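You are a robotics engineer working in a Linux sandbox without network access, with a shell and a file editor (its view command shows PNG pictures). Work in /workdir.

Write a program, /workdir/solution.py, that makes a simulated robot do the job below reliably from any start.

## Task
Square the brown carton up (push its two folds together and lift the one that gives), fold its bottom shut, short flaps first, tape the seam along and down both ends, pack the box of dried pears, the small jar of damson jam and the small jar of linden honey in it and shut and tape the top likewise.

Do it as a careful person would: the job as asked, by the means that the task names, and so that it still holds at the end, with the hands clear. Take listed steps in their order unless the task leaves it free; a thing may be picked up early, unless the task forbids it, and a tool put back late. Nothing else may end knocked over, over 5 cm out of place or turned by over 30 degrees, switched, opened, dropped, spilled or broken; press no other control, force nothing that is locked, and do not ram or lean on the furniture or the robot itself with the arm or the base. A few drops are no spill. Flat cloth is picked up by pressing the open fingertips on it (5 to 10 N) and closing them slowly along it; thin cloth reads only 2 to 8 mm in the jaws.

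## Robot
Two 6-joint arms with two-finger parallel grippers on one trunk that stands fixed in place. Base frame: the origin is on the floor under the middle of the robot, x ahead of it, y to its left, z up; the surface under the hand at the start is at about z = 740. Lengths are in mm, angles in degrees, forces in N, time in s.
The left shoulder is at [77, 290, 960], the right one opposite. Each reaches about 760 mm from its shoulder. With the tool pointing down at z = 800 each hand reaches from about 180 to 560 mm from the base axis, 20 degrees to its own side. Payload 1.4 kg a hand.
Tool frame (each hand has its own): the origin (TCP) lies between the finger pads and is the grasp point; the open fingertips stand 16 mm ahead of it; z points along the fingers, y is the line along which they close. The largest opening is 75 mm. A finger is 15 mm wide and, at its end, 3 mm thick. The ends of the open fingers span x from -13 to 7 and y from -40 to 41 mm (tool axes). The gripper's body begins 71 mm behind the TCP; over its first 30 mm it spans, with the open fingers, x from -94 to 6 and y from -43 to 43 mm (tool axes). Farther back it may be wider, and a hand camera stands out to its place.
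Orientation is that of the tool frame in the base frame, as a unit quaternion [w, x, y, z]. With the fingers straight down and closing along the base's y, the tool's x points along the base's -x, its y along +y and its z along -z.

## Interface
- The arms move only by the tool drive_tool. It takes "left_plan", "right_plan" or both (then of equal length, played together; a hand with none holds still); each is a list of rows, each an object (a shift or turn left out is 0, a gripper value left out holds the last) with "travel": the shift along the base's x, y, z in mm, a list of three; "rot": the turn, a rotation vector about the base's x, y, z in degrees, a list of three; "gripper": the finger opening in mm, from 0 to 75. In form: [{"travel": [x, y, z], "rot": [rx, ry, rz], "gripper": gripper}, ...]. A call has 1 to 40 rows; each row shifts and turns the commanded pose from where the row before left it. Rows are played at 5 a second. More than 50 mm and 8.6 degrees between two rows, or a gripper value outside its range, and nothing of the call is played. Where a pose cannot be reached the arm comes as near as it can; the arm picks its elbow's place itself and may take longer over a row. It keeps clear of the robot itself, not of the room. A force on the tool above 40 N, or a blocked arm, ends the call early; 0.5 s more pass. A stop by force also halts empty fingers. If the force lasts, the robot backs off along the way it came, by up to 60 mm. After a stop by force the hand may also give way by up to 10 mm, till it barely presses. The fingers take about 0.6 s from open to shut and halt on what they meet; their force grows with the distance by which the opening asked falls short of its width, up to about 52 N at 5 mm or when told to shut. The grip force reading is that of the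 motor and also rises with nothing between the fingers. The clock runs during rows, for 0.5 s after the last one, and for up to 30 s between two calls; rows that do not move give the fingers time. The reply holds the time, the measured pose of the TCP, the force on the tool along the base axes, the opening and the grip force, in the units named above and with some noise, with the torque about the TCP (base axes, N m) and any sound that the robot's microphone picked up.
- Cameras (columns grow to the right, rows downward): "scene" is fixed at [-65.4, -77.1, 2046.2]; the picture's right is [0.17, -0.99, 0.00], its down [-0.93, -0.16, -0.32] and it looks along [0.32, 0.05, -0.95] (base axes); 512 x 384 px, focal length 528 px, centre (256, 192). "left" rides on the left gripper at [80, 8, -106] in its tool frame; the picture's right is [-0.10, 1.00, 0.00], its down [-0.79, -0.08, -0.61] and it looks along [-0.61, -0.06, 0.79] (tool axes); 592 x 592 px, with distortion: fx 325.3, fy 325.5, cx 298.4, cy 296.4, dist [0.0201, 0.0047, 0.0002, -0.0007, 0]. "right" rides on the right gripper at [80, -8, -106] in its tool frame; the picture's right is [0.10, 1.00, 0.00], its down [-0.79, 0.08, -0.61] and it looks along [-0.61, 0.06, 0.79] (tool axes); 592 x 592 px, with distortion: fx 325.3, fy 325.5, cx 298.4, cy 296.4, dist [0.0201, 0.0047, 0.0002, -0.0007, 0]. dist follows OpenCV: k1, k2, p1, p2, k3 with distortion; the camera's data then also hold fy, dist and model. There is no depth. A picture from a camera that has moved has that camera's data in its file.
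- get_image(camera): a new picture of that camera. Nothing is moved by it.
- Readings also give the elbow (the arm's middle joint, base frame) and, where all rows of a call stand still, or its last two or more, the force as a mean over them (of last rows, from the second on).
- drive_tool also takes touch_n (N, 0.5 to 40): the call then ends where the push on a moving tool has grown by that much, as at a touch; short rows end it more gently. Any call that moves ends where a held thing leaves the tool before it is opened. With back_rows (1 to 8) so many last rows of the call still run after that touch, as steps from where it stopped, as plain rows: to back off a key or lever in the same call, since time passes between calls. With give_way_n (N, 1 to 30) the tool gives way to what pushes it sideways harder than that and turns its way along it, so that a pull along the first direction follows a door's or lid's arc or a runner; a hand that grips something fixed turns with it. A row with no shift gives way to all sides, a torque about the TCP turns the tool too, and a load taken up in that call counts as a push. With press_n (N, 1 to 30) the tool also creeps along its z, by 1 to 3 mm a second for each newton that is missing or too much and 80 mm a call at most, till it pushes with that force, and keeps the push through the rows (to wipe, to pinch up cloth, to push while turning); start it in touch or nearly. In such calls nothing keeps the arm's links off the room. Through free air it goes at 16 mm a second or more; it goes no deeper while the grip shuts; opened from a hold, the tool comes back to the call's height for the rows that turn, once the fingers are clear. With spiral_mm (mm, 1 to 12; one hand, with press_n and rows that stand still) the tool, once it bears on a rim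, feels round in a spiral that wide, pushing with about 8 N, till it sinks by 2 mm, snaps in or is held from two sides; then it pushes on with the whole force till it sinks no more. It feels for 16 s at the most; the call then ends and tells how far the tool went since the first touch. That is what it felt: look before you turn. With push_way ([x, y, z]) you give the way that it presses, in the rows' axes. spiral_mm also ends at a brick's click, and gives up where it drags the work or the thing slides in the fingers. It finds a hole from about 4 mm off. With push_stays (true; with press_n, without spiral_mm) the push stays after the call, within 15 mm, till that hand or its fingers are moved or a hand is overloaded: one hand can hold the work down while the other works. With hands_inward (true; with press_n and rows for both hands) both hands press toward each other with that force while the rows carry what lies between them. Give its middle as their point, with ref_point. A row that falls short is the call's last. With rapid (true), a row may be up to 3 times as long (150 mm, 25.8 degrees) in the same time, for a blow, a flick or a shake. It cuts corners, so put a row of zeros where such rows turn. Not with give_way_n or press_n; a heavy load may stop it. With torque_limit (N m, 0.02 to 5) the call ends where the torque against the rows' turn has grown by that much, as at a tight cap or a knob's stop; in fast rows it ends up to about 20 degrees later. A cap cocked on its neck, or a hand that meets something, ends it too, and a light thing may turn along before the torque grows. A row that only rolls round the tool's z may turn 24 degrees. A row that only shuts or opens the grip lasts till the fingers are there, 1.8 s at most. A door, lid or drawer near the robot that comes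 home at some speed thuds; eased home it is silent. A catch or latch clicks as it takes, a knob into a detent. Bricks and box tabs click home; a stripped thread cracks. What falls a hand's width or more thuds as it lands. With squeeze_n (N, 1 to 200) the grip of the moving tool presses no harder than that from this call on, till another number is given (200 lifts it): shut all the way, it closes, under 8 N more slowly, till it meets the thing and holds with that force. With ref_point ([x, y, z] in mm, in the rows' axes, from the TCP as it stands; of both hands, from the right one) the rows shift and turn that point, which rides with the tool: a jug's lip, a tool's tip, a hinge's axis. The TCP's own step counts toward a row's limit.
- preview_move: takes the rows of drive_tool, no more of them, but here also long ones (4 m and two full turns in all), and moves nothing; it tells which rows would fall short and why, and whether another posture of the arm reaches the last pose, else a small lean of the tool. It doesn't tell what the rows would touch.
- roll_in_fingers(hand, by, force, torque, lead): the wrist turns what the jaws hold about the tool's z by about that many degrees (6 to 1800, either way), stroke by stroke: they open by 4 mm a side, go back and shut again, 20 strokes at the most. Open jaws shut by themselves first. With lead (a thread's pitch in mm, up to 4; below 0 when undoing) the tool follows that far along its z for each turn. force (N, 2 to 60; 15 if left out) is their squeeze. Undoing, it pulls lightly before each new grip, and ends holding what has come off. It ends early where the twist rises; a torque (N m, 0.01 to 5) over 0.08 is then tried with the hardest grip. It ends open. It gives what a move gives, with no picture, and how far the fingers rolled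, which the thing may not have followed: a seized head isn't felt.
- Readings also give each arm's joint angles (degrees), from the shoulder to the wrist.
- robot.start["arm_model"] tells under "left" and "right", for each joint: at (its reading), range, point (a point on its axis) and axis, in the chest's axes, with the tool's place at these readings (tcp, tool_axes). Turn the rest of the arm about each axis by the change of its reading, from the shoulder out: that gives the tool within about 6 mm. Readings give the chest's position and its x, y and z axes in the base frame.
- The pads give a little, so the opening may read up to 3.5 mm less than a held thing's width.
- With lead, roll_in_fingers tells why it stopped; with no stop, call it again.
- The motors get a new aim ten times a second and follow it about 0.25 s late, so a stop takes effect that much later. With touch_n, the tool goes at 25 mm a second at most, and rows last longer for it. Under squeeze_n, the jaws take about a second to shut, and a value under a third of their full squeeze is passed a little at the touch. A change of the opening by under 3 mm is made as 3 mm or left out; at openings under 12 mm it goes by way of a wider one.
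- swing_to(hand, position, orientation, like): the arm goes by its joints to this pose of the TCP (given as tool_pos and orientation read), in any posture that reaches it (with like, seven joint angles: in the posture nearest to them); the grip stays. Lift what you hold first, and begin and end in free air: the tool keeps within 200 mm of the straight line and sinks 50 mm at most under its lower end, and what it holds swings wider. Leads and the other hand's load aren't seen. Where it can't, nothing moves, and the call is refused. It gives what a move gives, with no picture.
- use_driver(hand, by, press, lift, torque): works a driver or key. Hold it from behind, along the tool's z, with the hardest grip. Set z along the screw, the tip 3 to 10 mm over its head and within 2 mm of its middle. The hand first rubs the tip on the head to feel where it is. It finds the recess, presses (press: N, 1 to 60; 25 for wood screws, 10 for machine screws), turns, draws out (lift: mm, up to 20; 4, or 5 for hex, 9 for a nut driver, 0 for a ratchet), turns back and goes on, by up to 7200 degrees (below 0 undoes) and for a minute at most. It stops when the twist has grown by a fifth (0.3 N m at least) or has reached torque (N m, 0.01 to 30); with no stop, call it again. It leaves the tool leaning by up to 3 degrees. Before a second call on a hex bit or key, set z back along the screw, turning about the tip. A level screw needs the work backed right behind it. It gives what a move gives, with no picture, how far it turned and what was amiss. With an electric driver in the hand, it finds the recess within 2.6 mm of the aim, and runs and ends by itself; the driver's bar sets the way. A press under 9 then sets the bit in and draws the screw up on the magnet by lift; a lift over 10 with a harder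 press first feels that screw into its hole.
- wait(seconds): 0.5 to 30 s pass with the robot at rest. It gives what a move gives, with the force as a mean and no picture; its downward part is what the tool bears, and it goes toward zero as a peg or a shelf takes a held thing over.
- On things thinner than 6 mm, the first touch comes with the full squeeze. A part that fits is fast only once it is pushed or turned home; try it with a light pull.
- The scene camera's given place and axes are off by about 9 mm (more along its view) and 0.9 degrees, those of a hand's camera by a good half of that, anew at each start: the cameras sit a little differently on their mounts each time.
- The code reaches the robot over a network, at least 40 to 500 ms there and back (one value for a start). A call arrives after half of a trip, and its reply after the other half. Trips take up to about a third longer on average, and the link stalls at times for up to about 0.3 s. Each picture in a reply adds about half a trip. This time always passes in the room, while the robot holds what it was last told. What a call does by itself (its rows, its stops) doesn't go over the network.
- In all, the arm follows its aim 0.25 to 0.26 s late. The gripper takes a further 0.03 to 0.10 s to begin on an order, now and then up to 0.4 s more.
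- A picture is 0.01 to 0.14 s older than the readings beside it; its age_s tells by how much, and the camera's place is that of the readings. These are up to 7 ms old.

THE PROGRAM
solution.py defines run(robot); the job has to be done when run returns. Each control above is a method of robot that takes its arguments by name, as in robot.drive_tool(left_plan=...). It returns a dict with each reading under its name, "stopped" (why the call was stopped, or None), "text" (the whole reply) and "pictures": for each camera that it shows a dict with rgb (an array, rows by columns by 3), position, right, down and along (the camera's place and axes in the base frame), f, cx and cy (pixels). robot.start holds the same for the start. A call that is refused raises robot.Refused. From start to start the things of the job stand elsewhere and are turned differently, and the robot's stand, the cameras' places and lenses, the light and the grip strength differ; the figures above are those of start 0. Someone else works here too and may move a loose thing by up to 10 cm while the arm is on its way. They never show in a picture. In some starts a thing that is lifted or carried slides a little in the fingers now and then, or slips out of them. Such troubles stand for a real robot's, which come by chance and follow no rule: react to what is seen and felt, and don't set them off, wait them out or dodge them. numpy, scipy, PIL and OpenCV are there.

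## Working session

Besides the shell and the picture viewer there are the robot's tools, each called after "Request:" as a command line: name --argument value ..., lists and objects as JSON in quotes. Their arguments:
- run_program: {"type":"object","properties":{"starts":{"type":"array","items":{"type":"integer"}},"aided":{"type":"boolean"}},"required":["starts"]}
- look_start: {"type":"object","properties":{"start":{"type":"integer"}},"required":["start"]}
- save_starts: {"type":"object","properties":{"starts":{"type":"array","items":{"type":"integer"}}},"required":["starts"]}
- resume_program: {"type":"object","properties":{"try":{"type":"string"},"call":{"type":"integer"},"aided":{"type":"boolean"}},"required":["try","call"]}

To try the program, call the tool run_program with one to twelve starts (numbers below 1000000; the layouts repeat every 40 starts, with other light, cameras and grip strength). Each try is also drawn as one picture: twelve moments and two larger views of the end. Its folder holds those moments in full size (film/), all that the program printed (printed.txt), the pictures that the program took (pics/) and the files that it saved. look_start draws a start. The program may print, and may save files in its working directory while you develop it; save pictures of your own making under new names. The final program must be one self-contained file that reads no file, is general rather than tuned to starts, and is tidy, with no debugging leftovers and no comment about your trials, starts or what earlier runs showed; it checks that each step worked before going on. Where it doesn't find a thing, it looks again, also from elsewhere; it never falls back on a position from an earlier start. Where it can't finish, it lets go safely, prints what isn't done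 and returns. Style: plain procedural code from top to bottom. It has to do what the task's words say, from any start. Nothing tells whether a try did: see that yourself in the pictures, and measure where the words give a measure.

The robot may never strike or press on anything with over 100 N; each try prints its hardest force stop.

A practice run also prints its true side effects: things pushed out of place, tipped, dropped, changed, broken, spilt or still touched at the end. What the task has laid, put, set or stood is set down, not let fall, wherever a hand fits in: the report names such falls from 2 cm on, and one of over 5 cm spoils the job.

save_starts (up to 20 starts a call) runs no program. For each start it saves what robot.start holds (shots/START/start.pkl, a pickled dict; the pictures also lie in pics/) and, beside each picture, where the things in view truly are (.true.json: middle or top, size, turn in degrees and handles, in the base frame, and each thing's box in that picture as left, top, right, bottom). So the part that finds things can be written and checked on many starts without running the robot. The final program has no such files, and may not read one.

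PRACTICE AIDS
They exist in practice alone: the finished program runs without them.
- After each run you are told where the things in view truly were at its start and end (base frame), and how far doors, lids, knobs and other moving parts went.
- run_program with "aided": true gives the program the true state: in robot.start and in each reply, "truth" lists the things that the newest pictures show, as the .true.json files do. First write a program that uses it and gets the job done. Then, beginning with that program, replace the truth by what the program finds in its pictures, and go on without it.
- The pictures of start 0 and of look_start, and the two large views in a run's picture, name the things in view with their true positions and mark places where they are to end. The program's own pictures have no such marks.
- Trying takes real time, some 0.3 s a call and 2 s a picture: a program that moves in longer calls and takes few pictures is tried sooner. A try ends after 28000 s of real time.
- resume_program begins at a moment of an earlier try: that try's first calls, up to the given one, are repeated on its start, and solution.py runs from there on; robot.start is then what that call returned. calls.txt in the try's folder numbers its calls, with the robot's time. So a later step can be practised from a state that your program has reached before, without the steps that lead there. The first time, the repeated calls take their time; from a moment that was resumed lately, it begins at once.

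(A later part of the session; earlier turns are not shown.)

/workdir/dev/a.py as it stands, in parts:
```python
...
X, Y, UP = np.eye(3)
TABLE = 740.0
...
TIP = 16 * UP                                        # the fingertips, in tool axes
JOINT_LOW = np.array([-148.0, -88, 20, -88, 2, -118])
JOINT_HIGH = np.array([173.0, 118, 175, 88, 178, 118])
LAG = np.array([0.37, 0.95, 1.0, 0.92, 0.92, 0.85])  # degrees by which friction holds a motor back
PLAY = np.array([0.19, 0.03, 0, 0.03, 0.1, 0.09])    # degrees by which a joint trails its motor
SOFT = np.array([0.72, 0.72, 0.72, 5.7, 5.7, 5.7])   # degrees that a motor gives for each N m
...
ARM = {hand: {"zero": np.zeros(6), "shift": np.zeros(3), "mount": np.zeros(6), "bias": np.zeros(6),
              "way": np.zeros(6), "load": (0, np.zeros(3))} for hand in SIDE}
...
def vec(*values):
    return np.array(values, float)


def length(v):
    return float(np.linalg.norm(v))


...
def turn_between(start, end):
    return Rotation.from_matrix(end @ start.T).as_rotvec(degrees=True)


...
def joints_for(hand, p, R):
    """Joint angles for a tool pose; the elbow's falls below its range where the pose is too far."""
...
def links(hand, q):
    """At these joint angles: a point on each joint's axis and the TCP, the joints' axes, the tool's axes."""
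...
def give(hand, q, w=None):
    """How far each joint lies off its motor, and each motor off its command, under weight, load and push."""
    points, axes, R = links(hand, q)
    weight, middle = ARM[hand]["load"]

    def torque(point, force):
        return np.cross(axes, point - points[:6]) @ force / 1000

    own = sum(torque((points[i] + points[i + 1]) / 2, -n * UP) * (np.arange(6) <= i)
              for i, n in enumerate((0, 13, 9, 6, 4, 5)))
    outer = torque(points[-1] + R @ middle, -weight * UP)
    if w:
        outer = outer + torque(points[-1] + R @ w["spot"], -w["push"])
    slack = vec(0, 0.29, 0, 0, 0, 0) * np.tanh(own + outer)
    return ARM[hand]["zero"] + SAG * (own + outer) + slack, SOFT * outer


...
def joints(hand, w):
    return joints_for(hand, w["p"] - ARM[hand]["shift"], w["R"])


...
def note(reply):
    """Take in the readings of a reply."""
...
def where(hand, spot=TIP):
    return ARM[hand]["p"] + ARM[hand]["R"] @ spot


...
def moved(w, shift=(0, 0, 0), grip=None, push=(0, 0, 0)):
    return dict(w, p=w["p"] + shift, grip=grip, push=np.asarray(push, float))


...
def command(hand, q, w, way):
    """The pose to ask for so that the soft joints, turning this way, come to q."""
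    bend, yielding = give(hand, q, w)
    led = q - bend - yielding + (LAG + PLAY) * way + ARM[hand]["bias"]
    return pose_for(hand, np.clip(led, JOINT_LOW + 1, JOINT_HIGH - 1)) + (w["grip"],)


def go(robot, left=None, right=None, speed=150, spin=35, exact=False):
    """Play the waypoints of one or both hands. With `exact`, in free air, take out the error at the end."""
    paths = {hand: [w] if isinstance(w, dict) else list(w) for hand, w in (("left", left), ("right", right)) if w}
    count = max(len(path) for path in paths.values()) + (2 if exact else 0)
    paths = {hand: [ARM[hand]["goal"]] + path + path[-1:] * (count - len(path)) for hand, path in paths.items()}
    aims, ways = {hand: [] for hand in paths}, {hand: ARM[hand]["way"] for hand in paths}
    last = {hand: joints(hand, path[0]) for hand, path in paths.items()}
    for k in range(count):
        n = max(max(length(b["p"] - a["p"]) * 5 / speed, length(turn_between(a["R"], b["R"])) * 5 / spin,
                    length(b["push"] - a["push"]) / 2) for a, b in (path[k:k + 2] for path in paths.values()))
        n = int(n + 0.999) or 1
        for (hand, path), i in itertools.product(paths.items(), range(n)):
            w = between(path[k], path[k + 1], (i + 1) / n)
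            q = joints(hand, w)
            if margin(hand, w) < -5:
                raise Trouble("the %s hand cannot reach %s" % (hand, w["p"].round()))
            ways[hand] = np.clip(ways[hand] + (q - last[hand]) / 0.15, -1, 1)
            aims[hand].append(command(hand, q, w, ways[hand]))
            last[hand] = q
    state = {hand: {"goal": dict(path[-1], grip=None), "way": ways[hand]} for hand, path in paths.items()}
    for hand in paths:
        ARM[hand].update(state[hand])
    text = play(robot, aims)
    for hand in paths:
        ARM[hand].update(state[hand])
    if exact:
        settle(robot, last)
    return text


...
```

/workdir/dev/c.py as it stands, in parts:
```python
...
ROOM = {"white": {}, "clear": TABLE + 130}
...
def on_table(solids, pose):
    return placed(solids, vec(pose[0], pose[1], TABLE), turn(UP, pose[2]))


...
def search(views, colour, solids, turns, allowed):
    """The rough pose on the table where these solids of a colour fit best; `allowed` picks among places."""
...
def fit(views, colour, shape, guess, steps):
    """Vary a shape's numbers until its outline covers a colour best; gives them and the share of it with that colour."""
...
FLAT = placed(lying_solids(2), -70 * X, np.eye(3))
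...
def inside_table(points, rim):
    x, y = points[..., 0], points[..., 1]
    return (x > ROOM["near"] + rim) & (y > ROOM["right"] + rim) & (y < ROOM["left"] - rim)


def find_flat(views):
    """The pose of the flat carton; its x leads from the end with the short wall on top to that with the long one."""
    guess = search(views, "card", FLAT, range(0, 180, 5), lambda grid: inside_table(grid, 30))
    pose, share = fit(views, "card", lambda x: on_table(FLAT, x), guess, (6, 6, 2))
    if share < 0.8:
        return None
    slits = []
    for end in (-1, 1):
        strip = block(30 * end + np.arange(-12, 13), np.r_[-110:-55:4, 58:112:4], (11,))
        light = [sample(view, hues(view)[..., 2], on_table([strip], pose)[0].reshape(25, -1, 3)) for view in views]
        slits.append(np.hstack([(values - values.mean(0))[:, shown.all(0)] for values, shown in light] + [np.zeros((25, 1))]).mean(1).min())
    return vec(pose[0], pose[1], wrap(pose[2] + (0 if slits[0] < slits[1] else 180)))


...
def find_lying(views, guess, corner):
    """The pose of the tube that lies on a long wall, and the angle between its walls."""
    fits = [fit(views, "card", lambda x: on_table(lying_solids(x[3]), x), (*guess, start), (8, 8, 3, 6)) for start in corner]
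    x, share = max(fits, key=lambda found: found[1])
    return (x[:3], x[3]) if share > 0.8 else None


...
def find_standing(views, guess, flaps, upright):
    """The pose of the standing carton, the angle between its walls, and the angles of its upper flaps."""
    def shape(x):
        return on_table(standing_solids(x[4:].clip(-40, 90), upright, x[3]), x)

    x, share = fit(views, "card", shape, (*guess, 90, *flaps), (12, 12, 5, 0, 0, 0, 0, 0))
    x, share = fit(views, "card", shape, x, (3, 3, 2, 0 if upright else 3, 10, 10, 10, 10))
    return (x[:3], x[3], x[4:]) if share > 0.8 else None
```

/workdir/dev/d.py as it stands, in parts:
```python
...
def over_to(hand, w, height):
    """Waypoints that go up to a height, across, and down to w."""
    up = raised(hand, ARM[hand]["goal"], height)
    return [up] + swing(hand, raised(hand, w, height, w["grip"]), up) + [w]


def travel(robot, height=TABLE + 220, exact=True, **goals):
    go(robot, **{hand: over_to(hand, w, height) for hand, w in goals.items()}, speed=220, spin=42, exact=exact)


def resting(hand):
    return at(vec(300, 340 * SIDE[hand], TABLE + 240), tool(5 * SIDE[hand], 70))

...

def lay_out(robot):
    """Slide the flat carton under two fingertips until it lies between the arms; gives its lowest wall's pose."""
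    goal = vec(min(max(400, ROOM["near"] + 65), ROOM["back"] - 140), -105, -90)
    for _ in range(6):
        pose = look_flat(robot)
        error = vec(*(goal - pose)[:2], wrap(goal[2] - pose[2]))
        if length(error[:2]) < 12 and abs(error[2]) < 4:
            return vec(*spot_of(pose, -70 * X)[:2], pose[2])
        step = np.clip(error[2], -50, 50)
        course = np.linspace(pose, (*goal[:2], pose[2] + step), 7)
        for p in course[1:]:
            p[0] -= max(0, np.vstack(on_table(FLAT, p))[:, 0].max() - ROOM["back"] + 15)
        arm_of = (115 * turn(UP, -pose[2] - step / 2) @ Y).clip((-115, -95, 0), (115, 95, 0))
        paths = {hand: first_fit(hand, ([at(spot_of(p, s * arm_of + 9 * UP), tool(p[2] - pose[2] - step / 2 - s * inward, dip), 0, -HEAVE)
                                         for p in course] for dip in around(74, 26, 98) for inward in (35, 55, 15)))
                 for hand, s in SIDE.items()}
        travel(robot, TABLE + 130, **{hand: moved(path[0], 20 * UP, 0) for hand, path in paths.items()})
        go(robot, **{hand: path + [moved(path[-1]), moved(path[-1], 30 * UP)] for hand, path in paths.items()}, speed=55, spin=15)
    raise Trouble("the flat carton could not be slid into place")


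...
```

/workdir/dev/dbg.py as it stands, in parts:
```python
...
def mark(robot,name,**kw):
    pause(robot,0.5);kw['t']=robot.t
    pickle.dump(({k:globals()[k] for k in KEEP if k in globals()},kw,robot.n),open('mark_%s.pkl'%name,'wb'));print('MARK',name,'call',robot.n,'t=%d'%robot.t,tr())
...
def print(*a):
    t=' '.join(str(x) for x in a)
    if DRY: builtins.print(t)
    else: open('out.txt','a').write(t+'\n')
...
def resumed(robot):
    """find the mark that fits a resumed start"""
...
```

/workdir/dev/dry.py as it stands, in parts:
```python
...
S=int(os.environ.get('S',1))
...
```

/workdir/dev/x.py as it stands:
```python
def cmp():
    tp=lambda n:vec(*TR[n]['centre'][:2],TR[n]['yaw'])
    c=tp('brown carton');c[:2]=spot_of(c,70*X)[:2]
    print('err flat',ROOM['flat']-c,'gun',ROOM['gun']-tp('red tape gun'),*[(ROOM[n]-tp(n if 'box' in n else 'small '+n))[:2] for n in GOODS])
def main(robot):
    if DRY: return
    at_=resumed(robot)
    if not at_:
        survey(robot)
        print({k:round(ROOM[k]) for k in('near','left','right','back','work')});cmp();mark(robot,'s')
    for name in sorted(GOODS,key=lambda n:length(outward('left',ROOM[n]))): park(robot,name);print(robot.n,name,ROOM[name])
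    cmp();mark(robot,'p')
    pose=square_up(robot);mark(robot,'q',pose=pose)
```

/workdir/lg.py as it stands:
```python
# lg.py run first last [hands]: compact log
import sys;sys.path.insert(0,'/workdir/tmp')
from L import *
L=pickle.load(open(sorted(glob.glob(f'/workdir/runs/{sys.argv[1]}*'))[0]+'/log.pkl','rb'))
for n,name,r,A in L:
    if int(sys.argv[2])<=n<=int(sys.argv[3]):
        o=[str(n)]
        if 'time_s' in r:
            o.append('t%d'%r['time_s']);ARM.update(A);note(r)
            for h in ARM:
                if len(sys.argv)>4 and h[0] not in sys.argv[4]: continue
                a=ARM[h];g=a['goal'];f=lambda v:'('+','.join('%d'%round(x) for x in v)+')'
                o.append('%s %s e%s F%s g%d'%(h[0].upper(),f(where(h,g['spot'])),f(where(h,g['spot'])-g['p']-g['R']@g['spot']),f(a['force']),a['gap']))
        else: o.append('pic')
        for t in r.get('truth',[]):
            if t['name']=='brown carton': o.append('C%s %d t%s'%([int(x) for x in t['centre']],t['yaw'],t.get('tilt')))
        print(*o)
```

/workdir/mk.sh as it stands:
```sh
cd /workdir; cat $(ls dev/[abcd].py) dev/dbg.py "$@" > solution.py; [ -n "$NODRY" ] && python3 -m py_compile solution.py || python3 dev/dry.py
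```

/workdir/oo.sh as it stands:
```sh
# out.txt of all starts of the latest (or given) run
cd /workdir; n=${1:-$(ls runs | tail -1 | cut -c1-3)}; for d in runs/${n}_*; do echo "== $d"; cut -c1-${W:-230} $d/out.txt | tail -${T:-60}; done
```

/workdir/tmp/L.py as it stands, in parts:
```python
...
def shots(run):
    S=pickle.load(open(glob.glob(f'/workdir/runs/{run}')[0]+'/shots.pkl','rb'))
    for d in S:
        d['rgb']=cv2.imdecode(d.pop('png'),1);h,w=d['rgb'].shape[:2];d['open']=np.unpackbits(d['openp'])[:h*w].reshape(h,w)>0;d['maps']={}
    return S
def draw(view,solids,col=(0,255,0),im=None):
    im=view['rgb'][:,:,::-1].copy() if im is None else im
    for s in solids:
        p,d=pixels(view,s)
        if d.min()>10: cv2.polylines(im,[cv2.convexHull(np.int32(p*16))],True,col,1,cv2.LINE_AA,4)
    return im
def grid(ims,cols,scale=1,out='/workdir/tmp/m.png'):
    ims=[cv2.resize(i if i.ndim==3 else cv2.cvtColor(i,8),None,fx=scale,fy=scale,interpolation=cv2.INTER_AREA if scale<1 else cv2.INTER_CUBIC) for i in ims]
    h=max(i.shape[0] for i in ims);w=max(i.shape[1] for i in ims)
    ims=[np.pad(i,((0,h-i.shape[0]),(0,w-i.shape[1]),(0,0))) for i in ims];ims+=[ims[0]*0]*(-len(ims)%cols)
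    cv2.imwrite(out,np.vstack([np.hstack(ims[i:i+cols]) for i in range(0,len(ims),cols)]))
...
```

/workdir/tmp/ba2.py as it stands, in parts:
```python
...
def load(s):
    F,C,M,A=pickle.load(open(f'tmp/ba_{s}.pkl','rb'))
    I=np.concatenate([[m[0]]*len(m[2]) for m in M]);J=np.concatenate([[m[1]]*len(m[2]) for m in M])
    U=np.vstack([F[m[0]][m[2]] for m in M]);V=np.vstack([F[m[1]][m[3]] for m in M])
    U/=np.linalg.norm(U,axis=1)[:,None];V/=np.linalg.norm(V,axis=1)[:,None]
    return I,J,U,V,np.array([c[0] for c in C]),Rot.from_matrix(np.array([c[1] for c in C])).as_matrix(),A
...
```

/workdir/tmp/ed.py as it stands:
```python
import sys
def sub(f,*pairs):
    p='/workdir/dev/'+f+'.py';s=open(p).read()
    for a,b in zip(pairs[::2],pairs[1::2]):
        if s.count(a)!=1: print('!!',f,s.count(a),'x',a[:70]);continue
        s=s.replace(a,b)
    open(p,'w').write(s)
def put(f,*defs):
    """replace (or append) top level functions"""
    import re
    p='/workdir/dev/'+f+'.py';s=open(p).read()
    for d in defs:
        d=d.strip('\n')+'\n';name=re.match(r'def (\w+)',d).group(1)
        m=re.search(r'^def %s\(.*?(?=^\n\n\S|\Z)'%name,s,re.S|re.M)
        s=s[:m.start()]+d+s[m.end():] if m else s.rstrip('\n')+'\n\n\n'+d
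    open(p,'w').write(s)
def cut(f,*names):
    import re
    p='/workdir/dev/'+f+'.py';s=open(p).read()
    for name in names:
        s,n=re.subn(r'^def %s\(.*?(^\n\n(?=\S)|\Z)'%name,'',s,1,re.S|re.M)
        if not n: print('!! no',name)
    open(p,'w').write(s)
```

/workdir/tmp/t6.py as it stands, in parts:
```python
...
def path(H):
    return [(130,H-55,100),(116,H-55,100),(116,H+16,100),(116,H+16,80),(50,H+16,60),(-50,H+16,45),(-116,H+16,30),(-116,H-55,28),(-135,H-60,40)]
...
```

View /workdir/tmp/m.png

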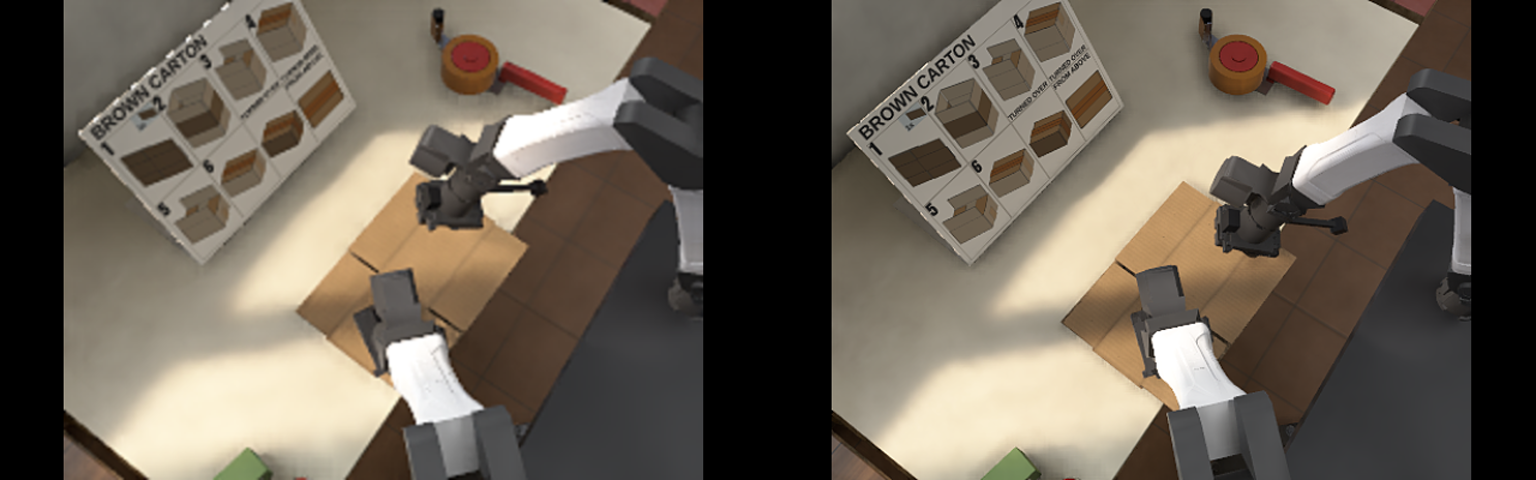

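```bash
cd /workdir && cat > tmp/t.py <<'E'
from L import *
np.set_printoptions(precision=2,sign=' ',floatmode='fixed')
L=pickle.load(open(f'/workdir/runs/048_start4/log.pkl','rb'))
h='left';prev=None
for n,name,r,A in L:
    if 'time_s' not in r: continue
    ARM.update(A);note(r);a=ARM[h];c=joints_for(h,*a['aim']);m=a['motors'];m2=joints_for(h,*a['read'])
    if 123<n<145 and prev is not None: print(n,'lead',c-m,'way',a['way'].round().astype(int),'err',a['q']-joints(h,a['goal']),'bias',a['bias'][:4])
    prev=m
E
cd tmp; python3 t.py
```

```text
124 lead [-0.11  1.65 -4.27  1.86  0.33  0.53] way [ 1  1 -1  1  1  1] err [ 0.54 -1.16  2.91 -0.66  0.06  0.47] bias [ 0.10 -0.46 -0.36  0.25]
125 lead [-0.21  2.37 -3.10  2.03  0.28 -0.97] way [ 0  1 -1  1  1  0] err [-0.09 -1.06  1.21 -0.35  0.06  0.51] bias [-0.12  0.35 -1.41  0.71]
126 lead [-0.15  2.81 -3.20  2.07  0.24 -0.52] way [ 0  1 -1  1  1  0] err [-0.09 -0.76  1.31 -0.15  0.06 -0.29] bias [-0.05  1.10 -1.50  0.96]
127 lead [-0.08  1.11 -0.40  0.68  0.20  0.44] way [ 0  1 -1  1  1  0] err [-0.09  1.34 -1.49  1.34  0.06 -0.28] bias [ 0.01  1.50 -1.50  1.07]
128 lead [ 0.30 -1.74 -1.10  1.71  0.18  0.64] way [ 1 -1 -1  1  1  1] err [ 0.08  2.31 -1.40  0.31  0.38 -0.07] bias [ 0.01  1.50 -1.50  1.07]
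129 lead [-0.46 -0.26  0.81  0.87 -0.66 -0.93] way [-1 -1  1  1 -1 -1] err [ 0.09  0.82 -1.30  1.15 -0.61 -0.19] bias [ 0.01  1.50 -1.50  1.07]
130 lead [-0.46 -0.16  0.61  0.77 -0.46 -0.73] way [-1 -1  1  1 -1 -1] err [ 0.09  0.71 -1.10  1.25 -0.81 -0.39] bias [ 0.01  1.50 -1.50  1.07]
132 lead [ 0.21  1.07  0.55 -1.20  0.73  0.78] way [ 1  1  1 -1  1  1] err [ 0.17  1.39 -1.05  1.37 -0.16 -0.20] bias [ 0.01  1.50 -1.50  1.07]
133 lead [ 0.09 -0.86  0.78 -1.16  0.64  0.93] way [ 1  0  1 -1  1  1] err [ 0.17  1.33 -0.55  0.38  0.04 -0.20] bias [-0.11  0.94 -0.77  0.11]
134 lead [ 0.07 -1.79  0.97 -0.93  0.62  0.97] way [ 1  0  1 -1  1  1] err [ 0.07  1.33 -0.35 -0.12  0.04 -0.10] bias [-0.23  0.01 -0.38 -0.16]
135 lead [ 0.02 -1.93  0.31 -0.35  0.49  0.94] way [ 1  0  1 -1  1  1] err [ 0.07  0.53  0.55 -0.61  0.14 -0.00] bias [-0.28 -0.92 -0.14 -0.08]
136 lead [-0.35 -1.88 -0.92  1.59  0.04 -0.60] way [-1 -1 -1  1  0 -1] err [-0.30  0.01 -0.22 -0.69 -0.39 -0.16] bias [-0.28 -0.92 -0.14 -0.08]
137 lead [ 0.55 -1.25  1.28 -0.93 -0.21 -0.67] way [ 1 -1  1 -1 -1 -1] err [-0.46 -0.63 -0.41 -0.02 -0.99 -0.10] bias [-0.28 -0.92 -0.14 -0.08]
138 lead [ 0.55 -1.25  1.18 -0.93 -0.21 -0.67] way [ 1 -1  1 -1 -1 -1] err [-0.46 -0.63 -0.31 -0.02 -0.99 -0.10] bias [-0.28 -0.92 -0.14 -0.08]
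141 lead [-0.41  0.84  0.60 -0.66  0.64  0.69] way [-1  1  1 -1  1  1] err [-0.24 -0.81  0.26 -0.29 -0.01  0.24] bias [-0.28 -0.92 -0.14 -0.08]
142 lead [ 0.22  1.01 -0.70  0.68  0.64 -0.71] way [ 0  1  0  0  1  0] err [-0.22 -0.41 -0.04 -0.13 -0.01  0.28] bias [-0.19 -0.36 -0.25  0.04]
143 lead [ 0.38  1.30 -0.68  0.77  0.65 -0.61] way [ 0  1  0  0  1  0] err [-0.22 -0.41 -0.04 -0.13 -0.01 -0.02] bias [-0.03 -0.07 -0.22  0.13]
144 lead [ 0.44  1.58 -0.65  0.87  0.65 -0.60] way [ 0  1  0  0  1  0] err [-0.12 -0.41 -0.04 -0.13 -0.01 -0.02] bias [ 0.13  0.22 -0.20  0.23]
```

```bash
cd /workdir && cat > tmp/t.py <<'E'
from L import *
np.set_printoptions(precision=2,sign=' ',floatmode='fixed')
def own(hand,q):
    points,axes,R=links(hand,q)
    return sum(np.cross(axes,(points[i]+points[i+1])/2-points[:6])@(-n*UP)/1000*(np.arange(6)<=i) for i,n in enumerate((0,13,9,6,4,5)))
D=[]
for run in glob.glob('/workdir/runs/04[4-8]*'):
  L=pickle.load(open(run+'/log.pkl','rb'));s=int(run.split('start')[1])
  for h in ARM:
    prev=None
    for k,(n,name,r,A) in enumerate(L):
        if any('reach' in x for x in r) or r.get('stopped'): break
        if 'time_s' not in r: continue
        ARM.update(A);note(r);a=ARM[h];c=joints_for(h,*a['aim']);m=a['motors']
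        if k+1<len(L) and L[k+1][1]=='wait': continue
        if prev is not None and where(h)[2]>765 and not a['goal']['push'].any() and m[2]>45 and a['load'][0]==0:
            for j in range(6):
                if abs(m[j]-prev[j])>1.5 and abs(a['way'][j])==1 and np.sign(m[j]-prev[j])==a['way'][j]: D.append((s,h=='left',j,a['way'][j],c[j]-m[j],own(h,m)[j]))
        prev=m
D=np.array(D)
for j in range(6):
    d=D[D[:,2]==j]
    A=np.c_[d[:,3],d[:,3]*np.abs(d[:,5]),d[:,5]];x=np.linalg.lstsq(A,d[:,4],rcond=1e-3)[0]
    print('J',j+1,len(d),x,'rms',(A@x-d[:,4]).std().round(2),'now',(LAG[j]*d[:,3]-d[:,4]).std().round(2),'tq',d[:,5].min().round(1),d[:,5].max().round(1))
    e=d[:,4]-A@x
    print('   +',np.array([np.median(e[(d[:,0]==s)&(d[:,1]==l)&(d[:,3]>0)]) for s in(0,4,25,26,36) for l in(0,1)]))
    print('   -',np.array([np.median(e[(d[:,0]==s)&(d[:,1]==l)&(d[:,3]<0)]) for s in(0,4,25,26,36) for l in(0,1)]))
E
cd tmp; python3 t.py 2>&1 | grep -v -i "warn\|return"
```

```text
J 1 177 [ 0.34  0.00  0.00] rms 0.22 now 0.22 tq 0.0 0.0
   + [ 0.24  0.05  0.32 -0.01 -0.05  0.12  0.12  0.04  0.09  0.12]
   - [ 0.12  0.07  0.07  0.10  0.17 -0.03 -0.03 -0.07 -0.02  0.07]
J 2 220 [ 0.50  0.09 -0.03] rms 0.31 now 0.4 tq 2.0 12.7
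   + [ 0.26  0.23  0.13 -0.03  0.04  0.05  0.07 -0.23  0.07 -0.03]
   - [ 0.40  0.19  0.23 -0.15 -0.03  0.02 -0.24 -0.09 -0.02 -0.05]
J 3 207 [-0.12  0.21 -0.03] rms 0.41 now 0.42 tq 3.5 5.8
   + [-0.02 -0.09 -0.07  0.18  0.14 -0.03  0.24 -0.06 -0.01 -0.13]
   - [-0.13 -0.34 -0.46  0.17 -0.00  0.06  0.29  0.23  0.08  0.02]
J 4 206 [ 0.88  0.12 -0.16] rms 0.36 now 0.38 tq -0.2 1.2
   + [-0.04 -0.06  0.32  0.08 -0.28  0.12 -0.09 -0.14 -0.21 -0.02]
   - [-0.14  0.18  0.15 -0.05  0.07  0.02 -0.35  0.11 -0.05  0.05]
J 5 172 [ 0.62  0.79 -0.30] rms 0.26 now 0.34 tq -0.1 0.5
   + [ 0.08  0.02  0.04  0.04  0.15  0.15  0.11  0.04  0.05  0.02]
   - [ 0.11  0.20  0.22  0.24 -0.15 -0.28 -0.20 -0.08 -0.08  0.18]
J 6 173 [ 0.77 -2.72 -2.47] rms 0.22 now 0.24 tq -0.1 0.1
   + [-0.20  0.21  0.29 -0.04 -0.04  0.07  0.13  0.17  0.23 -0.09]
   - [ 0.24  0.10 -0.07  0.20  0.09 -0.12 -0.07 -0.16  0.09  0.19]
```

```bash
cd /workdir
cat > tmp/e.py <<'E'
from ed import *
sub('a','LAG = np.array([0.37, 0.95, 1.0, 0.92, 0.92, 0.85])  # degrees by which friction holds a motor back',
'LAG = np.array([0.36, 0.5, 0.5, 0.87, 0.82, 0.78])   # degrees by which friction holds an unloaded motor back',
'''    """How far each joint lies off its motor, and each motor off its command, under weight, load and push."""''',
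'''    """Under weight, load and push: how far each joint lies off its motor, each motor off its command, and its lag."""''',
'''+ slack, SOFT * outer
''','''+ slack, SOFT * outer + 0.03 * own, LAG + 0.09 * np.abs(own + outer)
''','bend, yielding = give(hand, q, w)','bend, yielding, lag = give(hand, q, w)','(LAG + PLAY) * way','(lag + PLAY) * way',
'JOINT_LOW = np.array([-148.0, -88, 20,','JOINT_LOW = np.array([-148.0, -88, 33,','np.clip(led, JOINT_LOW + 1, JOINT_HIGH - 1)','np.clip(led, JOINT_LOW + vec(1, 1, -12, 1, 1, 1), JOINT_HIGH - 1)',
'''        n = max(max(length(b["p"] - a["p"]) * 5 / speed, length(turn_between(a["R"], b["R"])) * 5 / spin,
                    length(b["push"] - a["push"]) / 2) for a, b in (path[k:k + 2] for path in paths.values()))
        n = int(n + 0.999) or 1
''','''        n = max(rows_for(*path[k:k + 2], speed, spin) for path in paths.values())
''','def go(robot,','''def rows_for(a, b, speed, spin):
    """How many rows a step takes; one that ends in a first touch is slow."""
    if b["push"].any() and not a["push"].any():
        speed = min(speed, 28)
    seconds = max(length(b["p"] - a["p"]) / speed, length(turn_between(a["R"], b["R"])) / spin)
    return int(5 * seconds + length(b["push"] - a["push"]) / 2.5 + 0.999) or 1


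def go(robot,''')
put('d','''
def travel(robot, height=TABLE + 220, exact=True, **goals):
    for hand in goals:
        ARM[hand]["bias"] = np.zeros(6)
    go(robot, **{hand: over_to(hand, w, height) for hand, w in goals.items()}, speed=220, spin=42, exact=exact)
''')
sub('c','def find_flat(views):','''def against_table(view):
    """The view without the pixels that look past the table, as the floor may be as brown as the card."""
    sights = np.dstack([(np.indices(view["open"].shape[::-1]).T - view["centre"]) / view["f"], view["open"] * 0 + 1]) @ view["axes"].T
    ends = view["place"] + sights * (TABLE - view["place"][2]) / sights[..., 2:].clip(-9, -0.05)
    return dict(view, open=view["open"] & inside_table(ends, 4))


def find_flat(views):''','''    guess = search(views, "card", FLAT''','''    views = [against_table(view) for view in views]
    guess = search(views, "card", FLAT''','''    fits = [fit(views, "card", lambda x: on_table(lying''','''    views = [against_table(view) for view in views]
    fits = [fit(views, "card", lambda x: on_table(lying''','''    x, share = fit(views, "card", shape, (*guess, 90''','''    views = [against_table(view) for view in views]
    x, share = fit(views, "card", shape, (*guess, 90''')
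E
cd tmp && python3 e.py; cd ..; cat >> tmp/L.py <<'E'
def room(run):
    f=sorted(glob.glob(f'/workdir/runs/{run}/mark_*'),key=os.path.getmtime)[-1];g,kw,n=pickle.load(open(f,'rb'));ROOM.update(g['ROOM']);ARM.update(g['ARM']);return kw
E
cat > tmp/t.py <<'E'
from L import *
room('048*');S=shots('048*');V=S[-2:];p=find_flat(V);print(p)
grid([draw(v,on_table(FLAT,p))//np.uint8(2-against_table(v)['open'])[...,None] for v in V],2,0.8)
E
./mk.sh dev/x.py; cd tmp; python3 t.py
```

```text
dry left [999. 999. 999. 999. 999. 999.] [-999. -999. -999. -999. -999. -999.] t=0
dry right [999. 999. 999. 999. 999. 999.] [-999. -999. -999. -999. -999. -999.] t=0
[ 421.7 -112.9  -90. ]
```

View /workdir/tmp/m.png

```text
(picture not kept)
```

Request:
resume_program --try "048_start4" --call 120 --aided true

```text
start 4: the program ran to its end; ended at 308 s after 47 calls; force stops 0; side effects: none; picture: runs/050_start4/film.png
truly, at the start (base frame, mm): brown carton middle [523.0, -143.0, 742.0], turned -105.0 degrees; box of dried pears middle [673.0, 13.0, 770.0], turned -91.0 degrees; brown carton inside top [480.0, -131.0, 813.0], turned -105.0 degrees; small jar of damson jam middle [579.0, 44.0, 776.0], turned 55.0 degrees; small jar of linden honey middle [430.0, 24.0, 776.0], turned -134.0 degrees; brown carton back bottom flap middle [404.0, -256.0, 751.0], turned to 0.0 degrees (shut 90.0, open 0.0); brown carton front bottom flap middle [440.0, -121.0, 742.0], turned to 0.0 degrees (shut 90.0, open 0.0); brown carton left bottom flap middle [451.0, -93.0, 748.0], turned to 0.0 degrees (shut 90.0, open 0.0); brown carton right bottom flap middle [400.0, -286.0, 744.0], turned to -0.0 degrees (shut 90.0, open 0.0); brown carton back wall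 middle [487.0, -278.0, 751.0], turned to 178.0 degrees (shut 90.0, open 0.0); brown carton left wall middle [531.0, -114.0, 748.0], turned to 2.0 degrees (shut 90.0, open 0.0); folded green t-shirt middle [527.0, 640.0, 771.0], turned -89.0 degrees; brown carton back top flap middle [571.0, -300.0, 751.0], turned to 0.0 degrees (shut 90.0, open 0.0); brown carton left top flap middle [611.0, -135.0, 748.0], turned to 0.0 degrees (shut 90.0, open 0.0); brown carton front top flap middle [607.0, -165.0, 742.0], turned to 0.0 degrees (shut 90.0, open 0.0); folded blue t-shirt middle [530.0, 645.0, 750.0], turned -91.0 degrees
truly, at the end (base frame, mm): brown carton middle [426.0, -43.0, 742.0], turned -92.0 degrees; box of dried pears middle [469.0, 293.0, 770.0], turned -101.0 degrees; brown carton inside top [382.0, -41.0, 813.0], turned -92.0 degrees; brown carton right wall middle [420.0, -213.0, 744.0], turned to 2.0 degrees (shut 90.0, open 0.0); brown carton left wall middle [427.0, -13.0, 748.0], turned to 2.0 degrees (shut 90.0, open 0.0); brown carton back wall middle [421.0, -183.0, 751.0], turned to 178.0 degrees (shut 90.0, open 0.0); brown carton left bottom flap middle [345.0, -10.0, 748.0], turned to 0.0 degrees (shut 90.0, open 0.0); brown carton right bottom flap middle [338.0, -210.0, 744.0], turned to -0.0 degrees (shut 90.0, open 0.0); brown carton front bottom flap middle [340.0, -40.0, 742.0], turned to 0.0 degrees (shut 90.0, open 0.0); brown carton back bottom flap middle [335.0, -180.0, 751.0], turned to 0.0 degrees (shut 90.0, open 0.0); brown carton right top flap middle [502.0, -216.0, 744.0], turned to -0.0 degrees (shut 90.0, open 0.0); brown carton left top flap middle [510.0, -16.0, 748.0], turned to 0.0 degrees (shut 90.0, open 0.0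); brown carton back top flap middle [507.0, -186.0, 751.0], turned to 0.0 degrees (shut 90.0, open 0.0); brown carton front top flap middle [513.0, -46.0, 742.0], turned to 0.0 degrees (shut 90.0, open 0.0); red tape gun middle [554.0, -564.0, 769.0], turned 3.0 degrees; carton leaflet middle [832.0, -159.0, 873.0], turned -93.0 degrees
truly, parts that move: brown carton back bottom flap turns from 90 (shut) to 0 (open) degrees: 0 at the start, 0 to 0 on the way, 0 at the end; brown carton front bottom flap turns from 90 (shut) to 0 (open) degrees: 0 at the start, 0 to 0 on the way, 0 at the end; brown carton left bottom flap turns from 90 (shut) to 0 (open) degrees: 0 at the start, 0 to 0 on the way, 0 at the end; brown carton right bottom flap turns from 90 (shut) to 0 (open) degrees: -0 at the start, -0 to -0 on the way, -0 at the end; brown carton back wall turns from 90 (shut) to 0 (open) degrees: 178 at the start, 178 to 178 on the way, 178 at the end; brown carton left wall turns from 90 (shut) to 0 (open) degrees: 2 at the start, 2 to 2 on the way, 2 at the end; brown carton back top flap turns from 90 (shut) to 0 (open) degrees: 0 at the start, 0 to 0 on the way, 0 at the end; brown carton left top flap turns from 90 (shut) to 0 (open) degrees: 0 at the start, 0 to 0 on the way, 0 at the end
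```

```bash
cd /workdir && ./oo.sh
```

```text
== runs/050_start4
resumed 048_start4/mark_p.pkl
120 jar of linden honey [380.6 326.8   0. ]
120 jar of damson jam [380.  246.6   0. ]
120 box of dried pears [467.2 294.6  78.2]
err flat [-0.2  1.9  1.2] gun [-5.4  2.4 -0.8] [-1.8  1.6] [ 3.  -2.4] [ 3.6 -1.2]
MARK p call 121 t=213 C[523, -143, 742] y-105 t0 Kw178 lw2 rw2
run line 1147 main line 1174 square_up line 1046 lay_out line 1025 Trouble('the flat carton could not be slid into place')
END call 167 t=307 cpu=4
```

```bash
cd /workdir && cat > tmp/e.py <<'E'
from ed import *
sub('d','length(error[:2]) < 12 and abs(error[2]) < 4','length(error[:2]) < 15 + 3 * attempt and abs(error[2]) < 4 + attempt',
'''    for _ in range(6):
        pose = look_flat''','''    for attempt in range(7):
        pose = look_flat''',
'''{hand: path + [moved(path[-1]), moved(path[-1], 30 * UP)] for''','''{hand: dragging(path, 2.5) + [moved(path[-1]), moved(path[-1], 30 * UP)] for''',
'def lay_out(','''def dragging(path, force):
    """The path with a push along it, to overcome friction."""
    return path[:1] + [dict(b, push=b["push"] + force * (b["p"] - a["p"]) / (length(b["p"] - a["p"]) + 0.5)) for a, b in zip(path, path[1:])]


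def lay_out(''')
sub('x','''    for name in sorted''','''    if not at_ or at_['name']=='s':
      for name in sorted''',"    cmp();mark(robot,'p')","      cmp();mark(robot,'p')")
E
cd tmp && python3 e.py; cd ..; ./mk.sh dev/x.py >/dev/null
```

```text
(no output)
```

Request:
resume_program --try "048_start4" --call 120 --aided true

```text
start 4: the program ran to its end; ended at 299 s after 32 calls; force stops 0; side effects: none; picture: runs/051_start4/film.png
truly, at the start (base frame, mm): brown carton middle [523.0, -143.0, 742.0], turned -105.0 degrees; box of dried pears middle [673.0, 13.0, 770.0], turned -91.0 degrees; brown carton inside top [480.0, -131.0, 813.0], turned -105.0 degrees; small jar of damson jam middle [579.0, 44.0, 776.0], turned 55.0 degrees; small jar of linden honey middle [430.0, 24.0, 776.0], turned -134.0 degrees; brown carton back bottom flap middle [404.0, -256.0, 751.0], turned to 0.0 degrees (shut 90.0, open 0.0); brown carton front bottom flap middle [440.0, -121.0, 742.0], turned to 0.0 degrees (shut 90.0, open 0.0); brown carton left bottom flap middle [451.0, -93.0, 748.0], turned to 0.0 degrees (shut 90.0, open 0.0); brown carton right bottom flap middle [400.0, -286.0, 744.0], turned to -0.0 degrees (shut 90.0, open 0.0); brown carton back wall middle [487.0, -278.0, 751.0], turned to 178.0 degrees (shut 90.0, open 0.0); brown carton left wall middle [531.0, -114.0, 748.0], turned to 2.0 degrees (shut 90.0, open 0.0); folded green t-shirt middle [527.0, 640.0, 771.0], turned -89.0 degrees; brown carton back top flap middle [571.0, -300.0, 751.0], turned to 0.0 degrees (shut 90.0, open 0.0); brown carton left top flap middle [611.0, -135.0, 748.0], turned to 0.0 degrees (shut 90.0, open 0.0); brown carton front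 top flap middle [607.0, -165.0, 742.0], turned to 0.0 degrees (shut 90.0, open 0.0); folded blue t-shirt middle [530.0, 645.0, 750.0], turned -91.0 degrees
truly, at the end (base frame, mm): brown carton middle [401.0, -36.0, 742.0], turned -89.0 degrees; box of dried pears middle [469.0, 293.0, 770.0], turned -101.0 degrees; small jar of damson jam middle [377.0, 249.0, 776.0], turned 72.0 degrees; small jar of linden honey middle [377.0, 328.0, 776.0], turned -93.0 degrees; brown carton back bottom flap middle [315.0, -38.0, 885.0], turned to 0.0 degrees (shut 90.0, open 0.0); brown carton left bottom flap middle [317.0, 64.0, 814.0], turned to 0.0 degrees (shut 90.0, open 0.0); brown carton right bottom flap middle [321.0, -140.0, 813.0], turned to -0.0 degrees (shut 90.0, open 0.0); brown carton left wall middle [400.0, 65.0, 814.0], turned to 89.7 degrees (shut 90.0, open 0.0); brown carton back wall middle [401.0, -37.0, 885.0], turned to 90.3 degrees (shut 90.0, open 0.0); brown carton right wall middle [403.0, -138.0, 814.0], turned to 89.7 degrees (shut 90.0, open 0.0); brown carton left top flap middle [482.0, 66.0, 814.0], turned to 1.4 degrees (shut 90.0, open 0.0); brown carton back top flap middle [488.0, -35.0, 885.0], turned to -0.0 degrees (shut 90.0, open 0.0); brown carton front bottom flap middle [315.0, -38.0, 742.0], turned to 0.3 degrees (shut 90.0, open 0.0); brown carton right top flap middle [486.0, -137.0, 813.0], turned to -0.0 degrees (shut 90.0, open 0.0); brown carton front top flap middle [488.0, -35.0, 742.0], turned to 0.1 degrees (shut 90.0, open 0.0)
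truly, parts that move: brown carton back bottom flap turns from 90 (shut) to 0 (open) degrees: 0 at the start, 0 to 0 on the way, 0 at the end; brown carton front bottom flap turns from 90 (shut) to 0 (open) degrees: 0 at the start, 0 to 0.3 on the way, 0.3 at the end; brown carton left bottom flap turns from 90 (shut) to 0 (open) degrees: 0 at the start, 0 to 0 on the way, 0 at the end; brown carton right bottom flap turns from 90 (shut) to 0 (open) degrees: -0 at the start, -0 to -0 on the way, -0 at the end; brown carton back wall turns from 90 (shut) to 0 (open) degrees: 178 at the start, 45 to 178 on the way, 90.3 at the end; brown carton left wall turns from 90 (shut) to 0 (open) degrees: 2 at the start, 2 to 135 on the way, 89.7 at the end; brown carton back top flap turns from 90 (shut) to 0 (open) degrees: 0 at the start, 0 to 0 on the way, -0 at the end; brown carton left top flap turns from 90 (shut) to 0 (open) degrees: 0 at the start, 0 to 2.6 on the way, 1.4 at the end
```

```bash
cd /workdir && ./oo.sh
```

```text
== runs/051_start4
resumed 050_start4/mark_p.pkl
apart 318.62118465595444 l p[406.  61. 741.] e[ 2. -3. -1.] F[-3.  4.  1.] g0 r p[ 418. -242.  842.] e[-0.  3.  4.] F[-0. -4. -1.] g0 C[409, -39, 745] y-89 t2 Kw139 lw40
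over l p[406.  65. 741.] e[ 2.  1. -1.] F[1. 2. 1.] g0 r p[410. -45. 852.] e[ 1. -5.  8.] F[-4. -7.  2.] g0 C[405, -43, 748] y-88 t3 lt2 Kw45 lw135
corner [401.3 -34.1 -89.2] 89.68 C[401, -36, 742] y-89 t0 lt1 Kw90 lw89 rw89
MARK q call 153 t=299 C[401, -36, 742] y-89 t0 lt1 Kw90 lw89 rw89
END call 153 t=299 cpu=3
```

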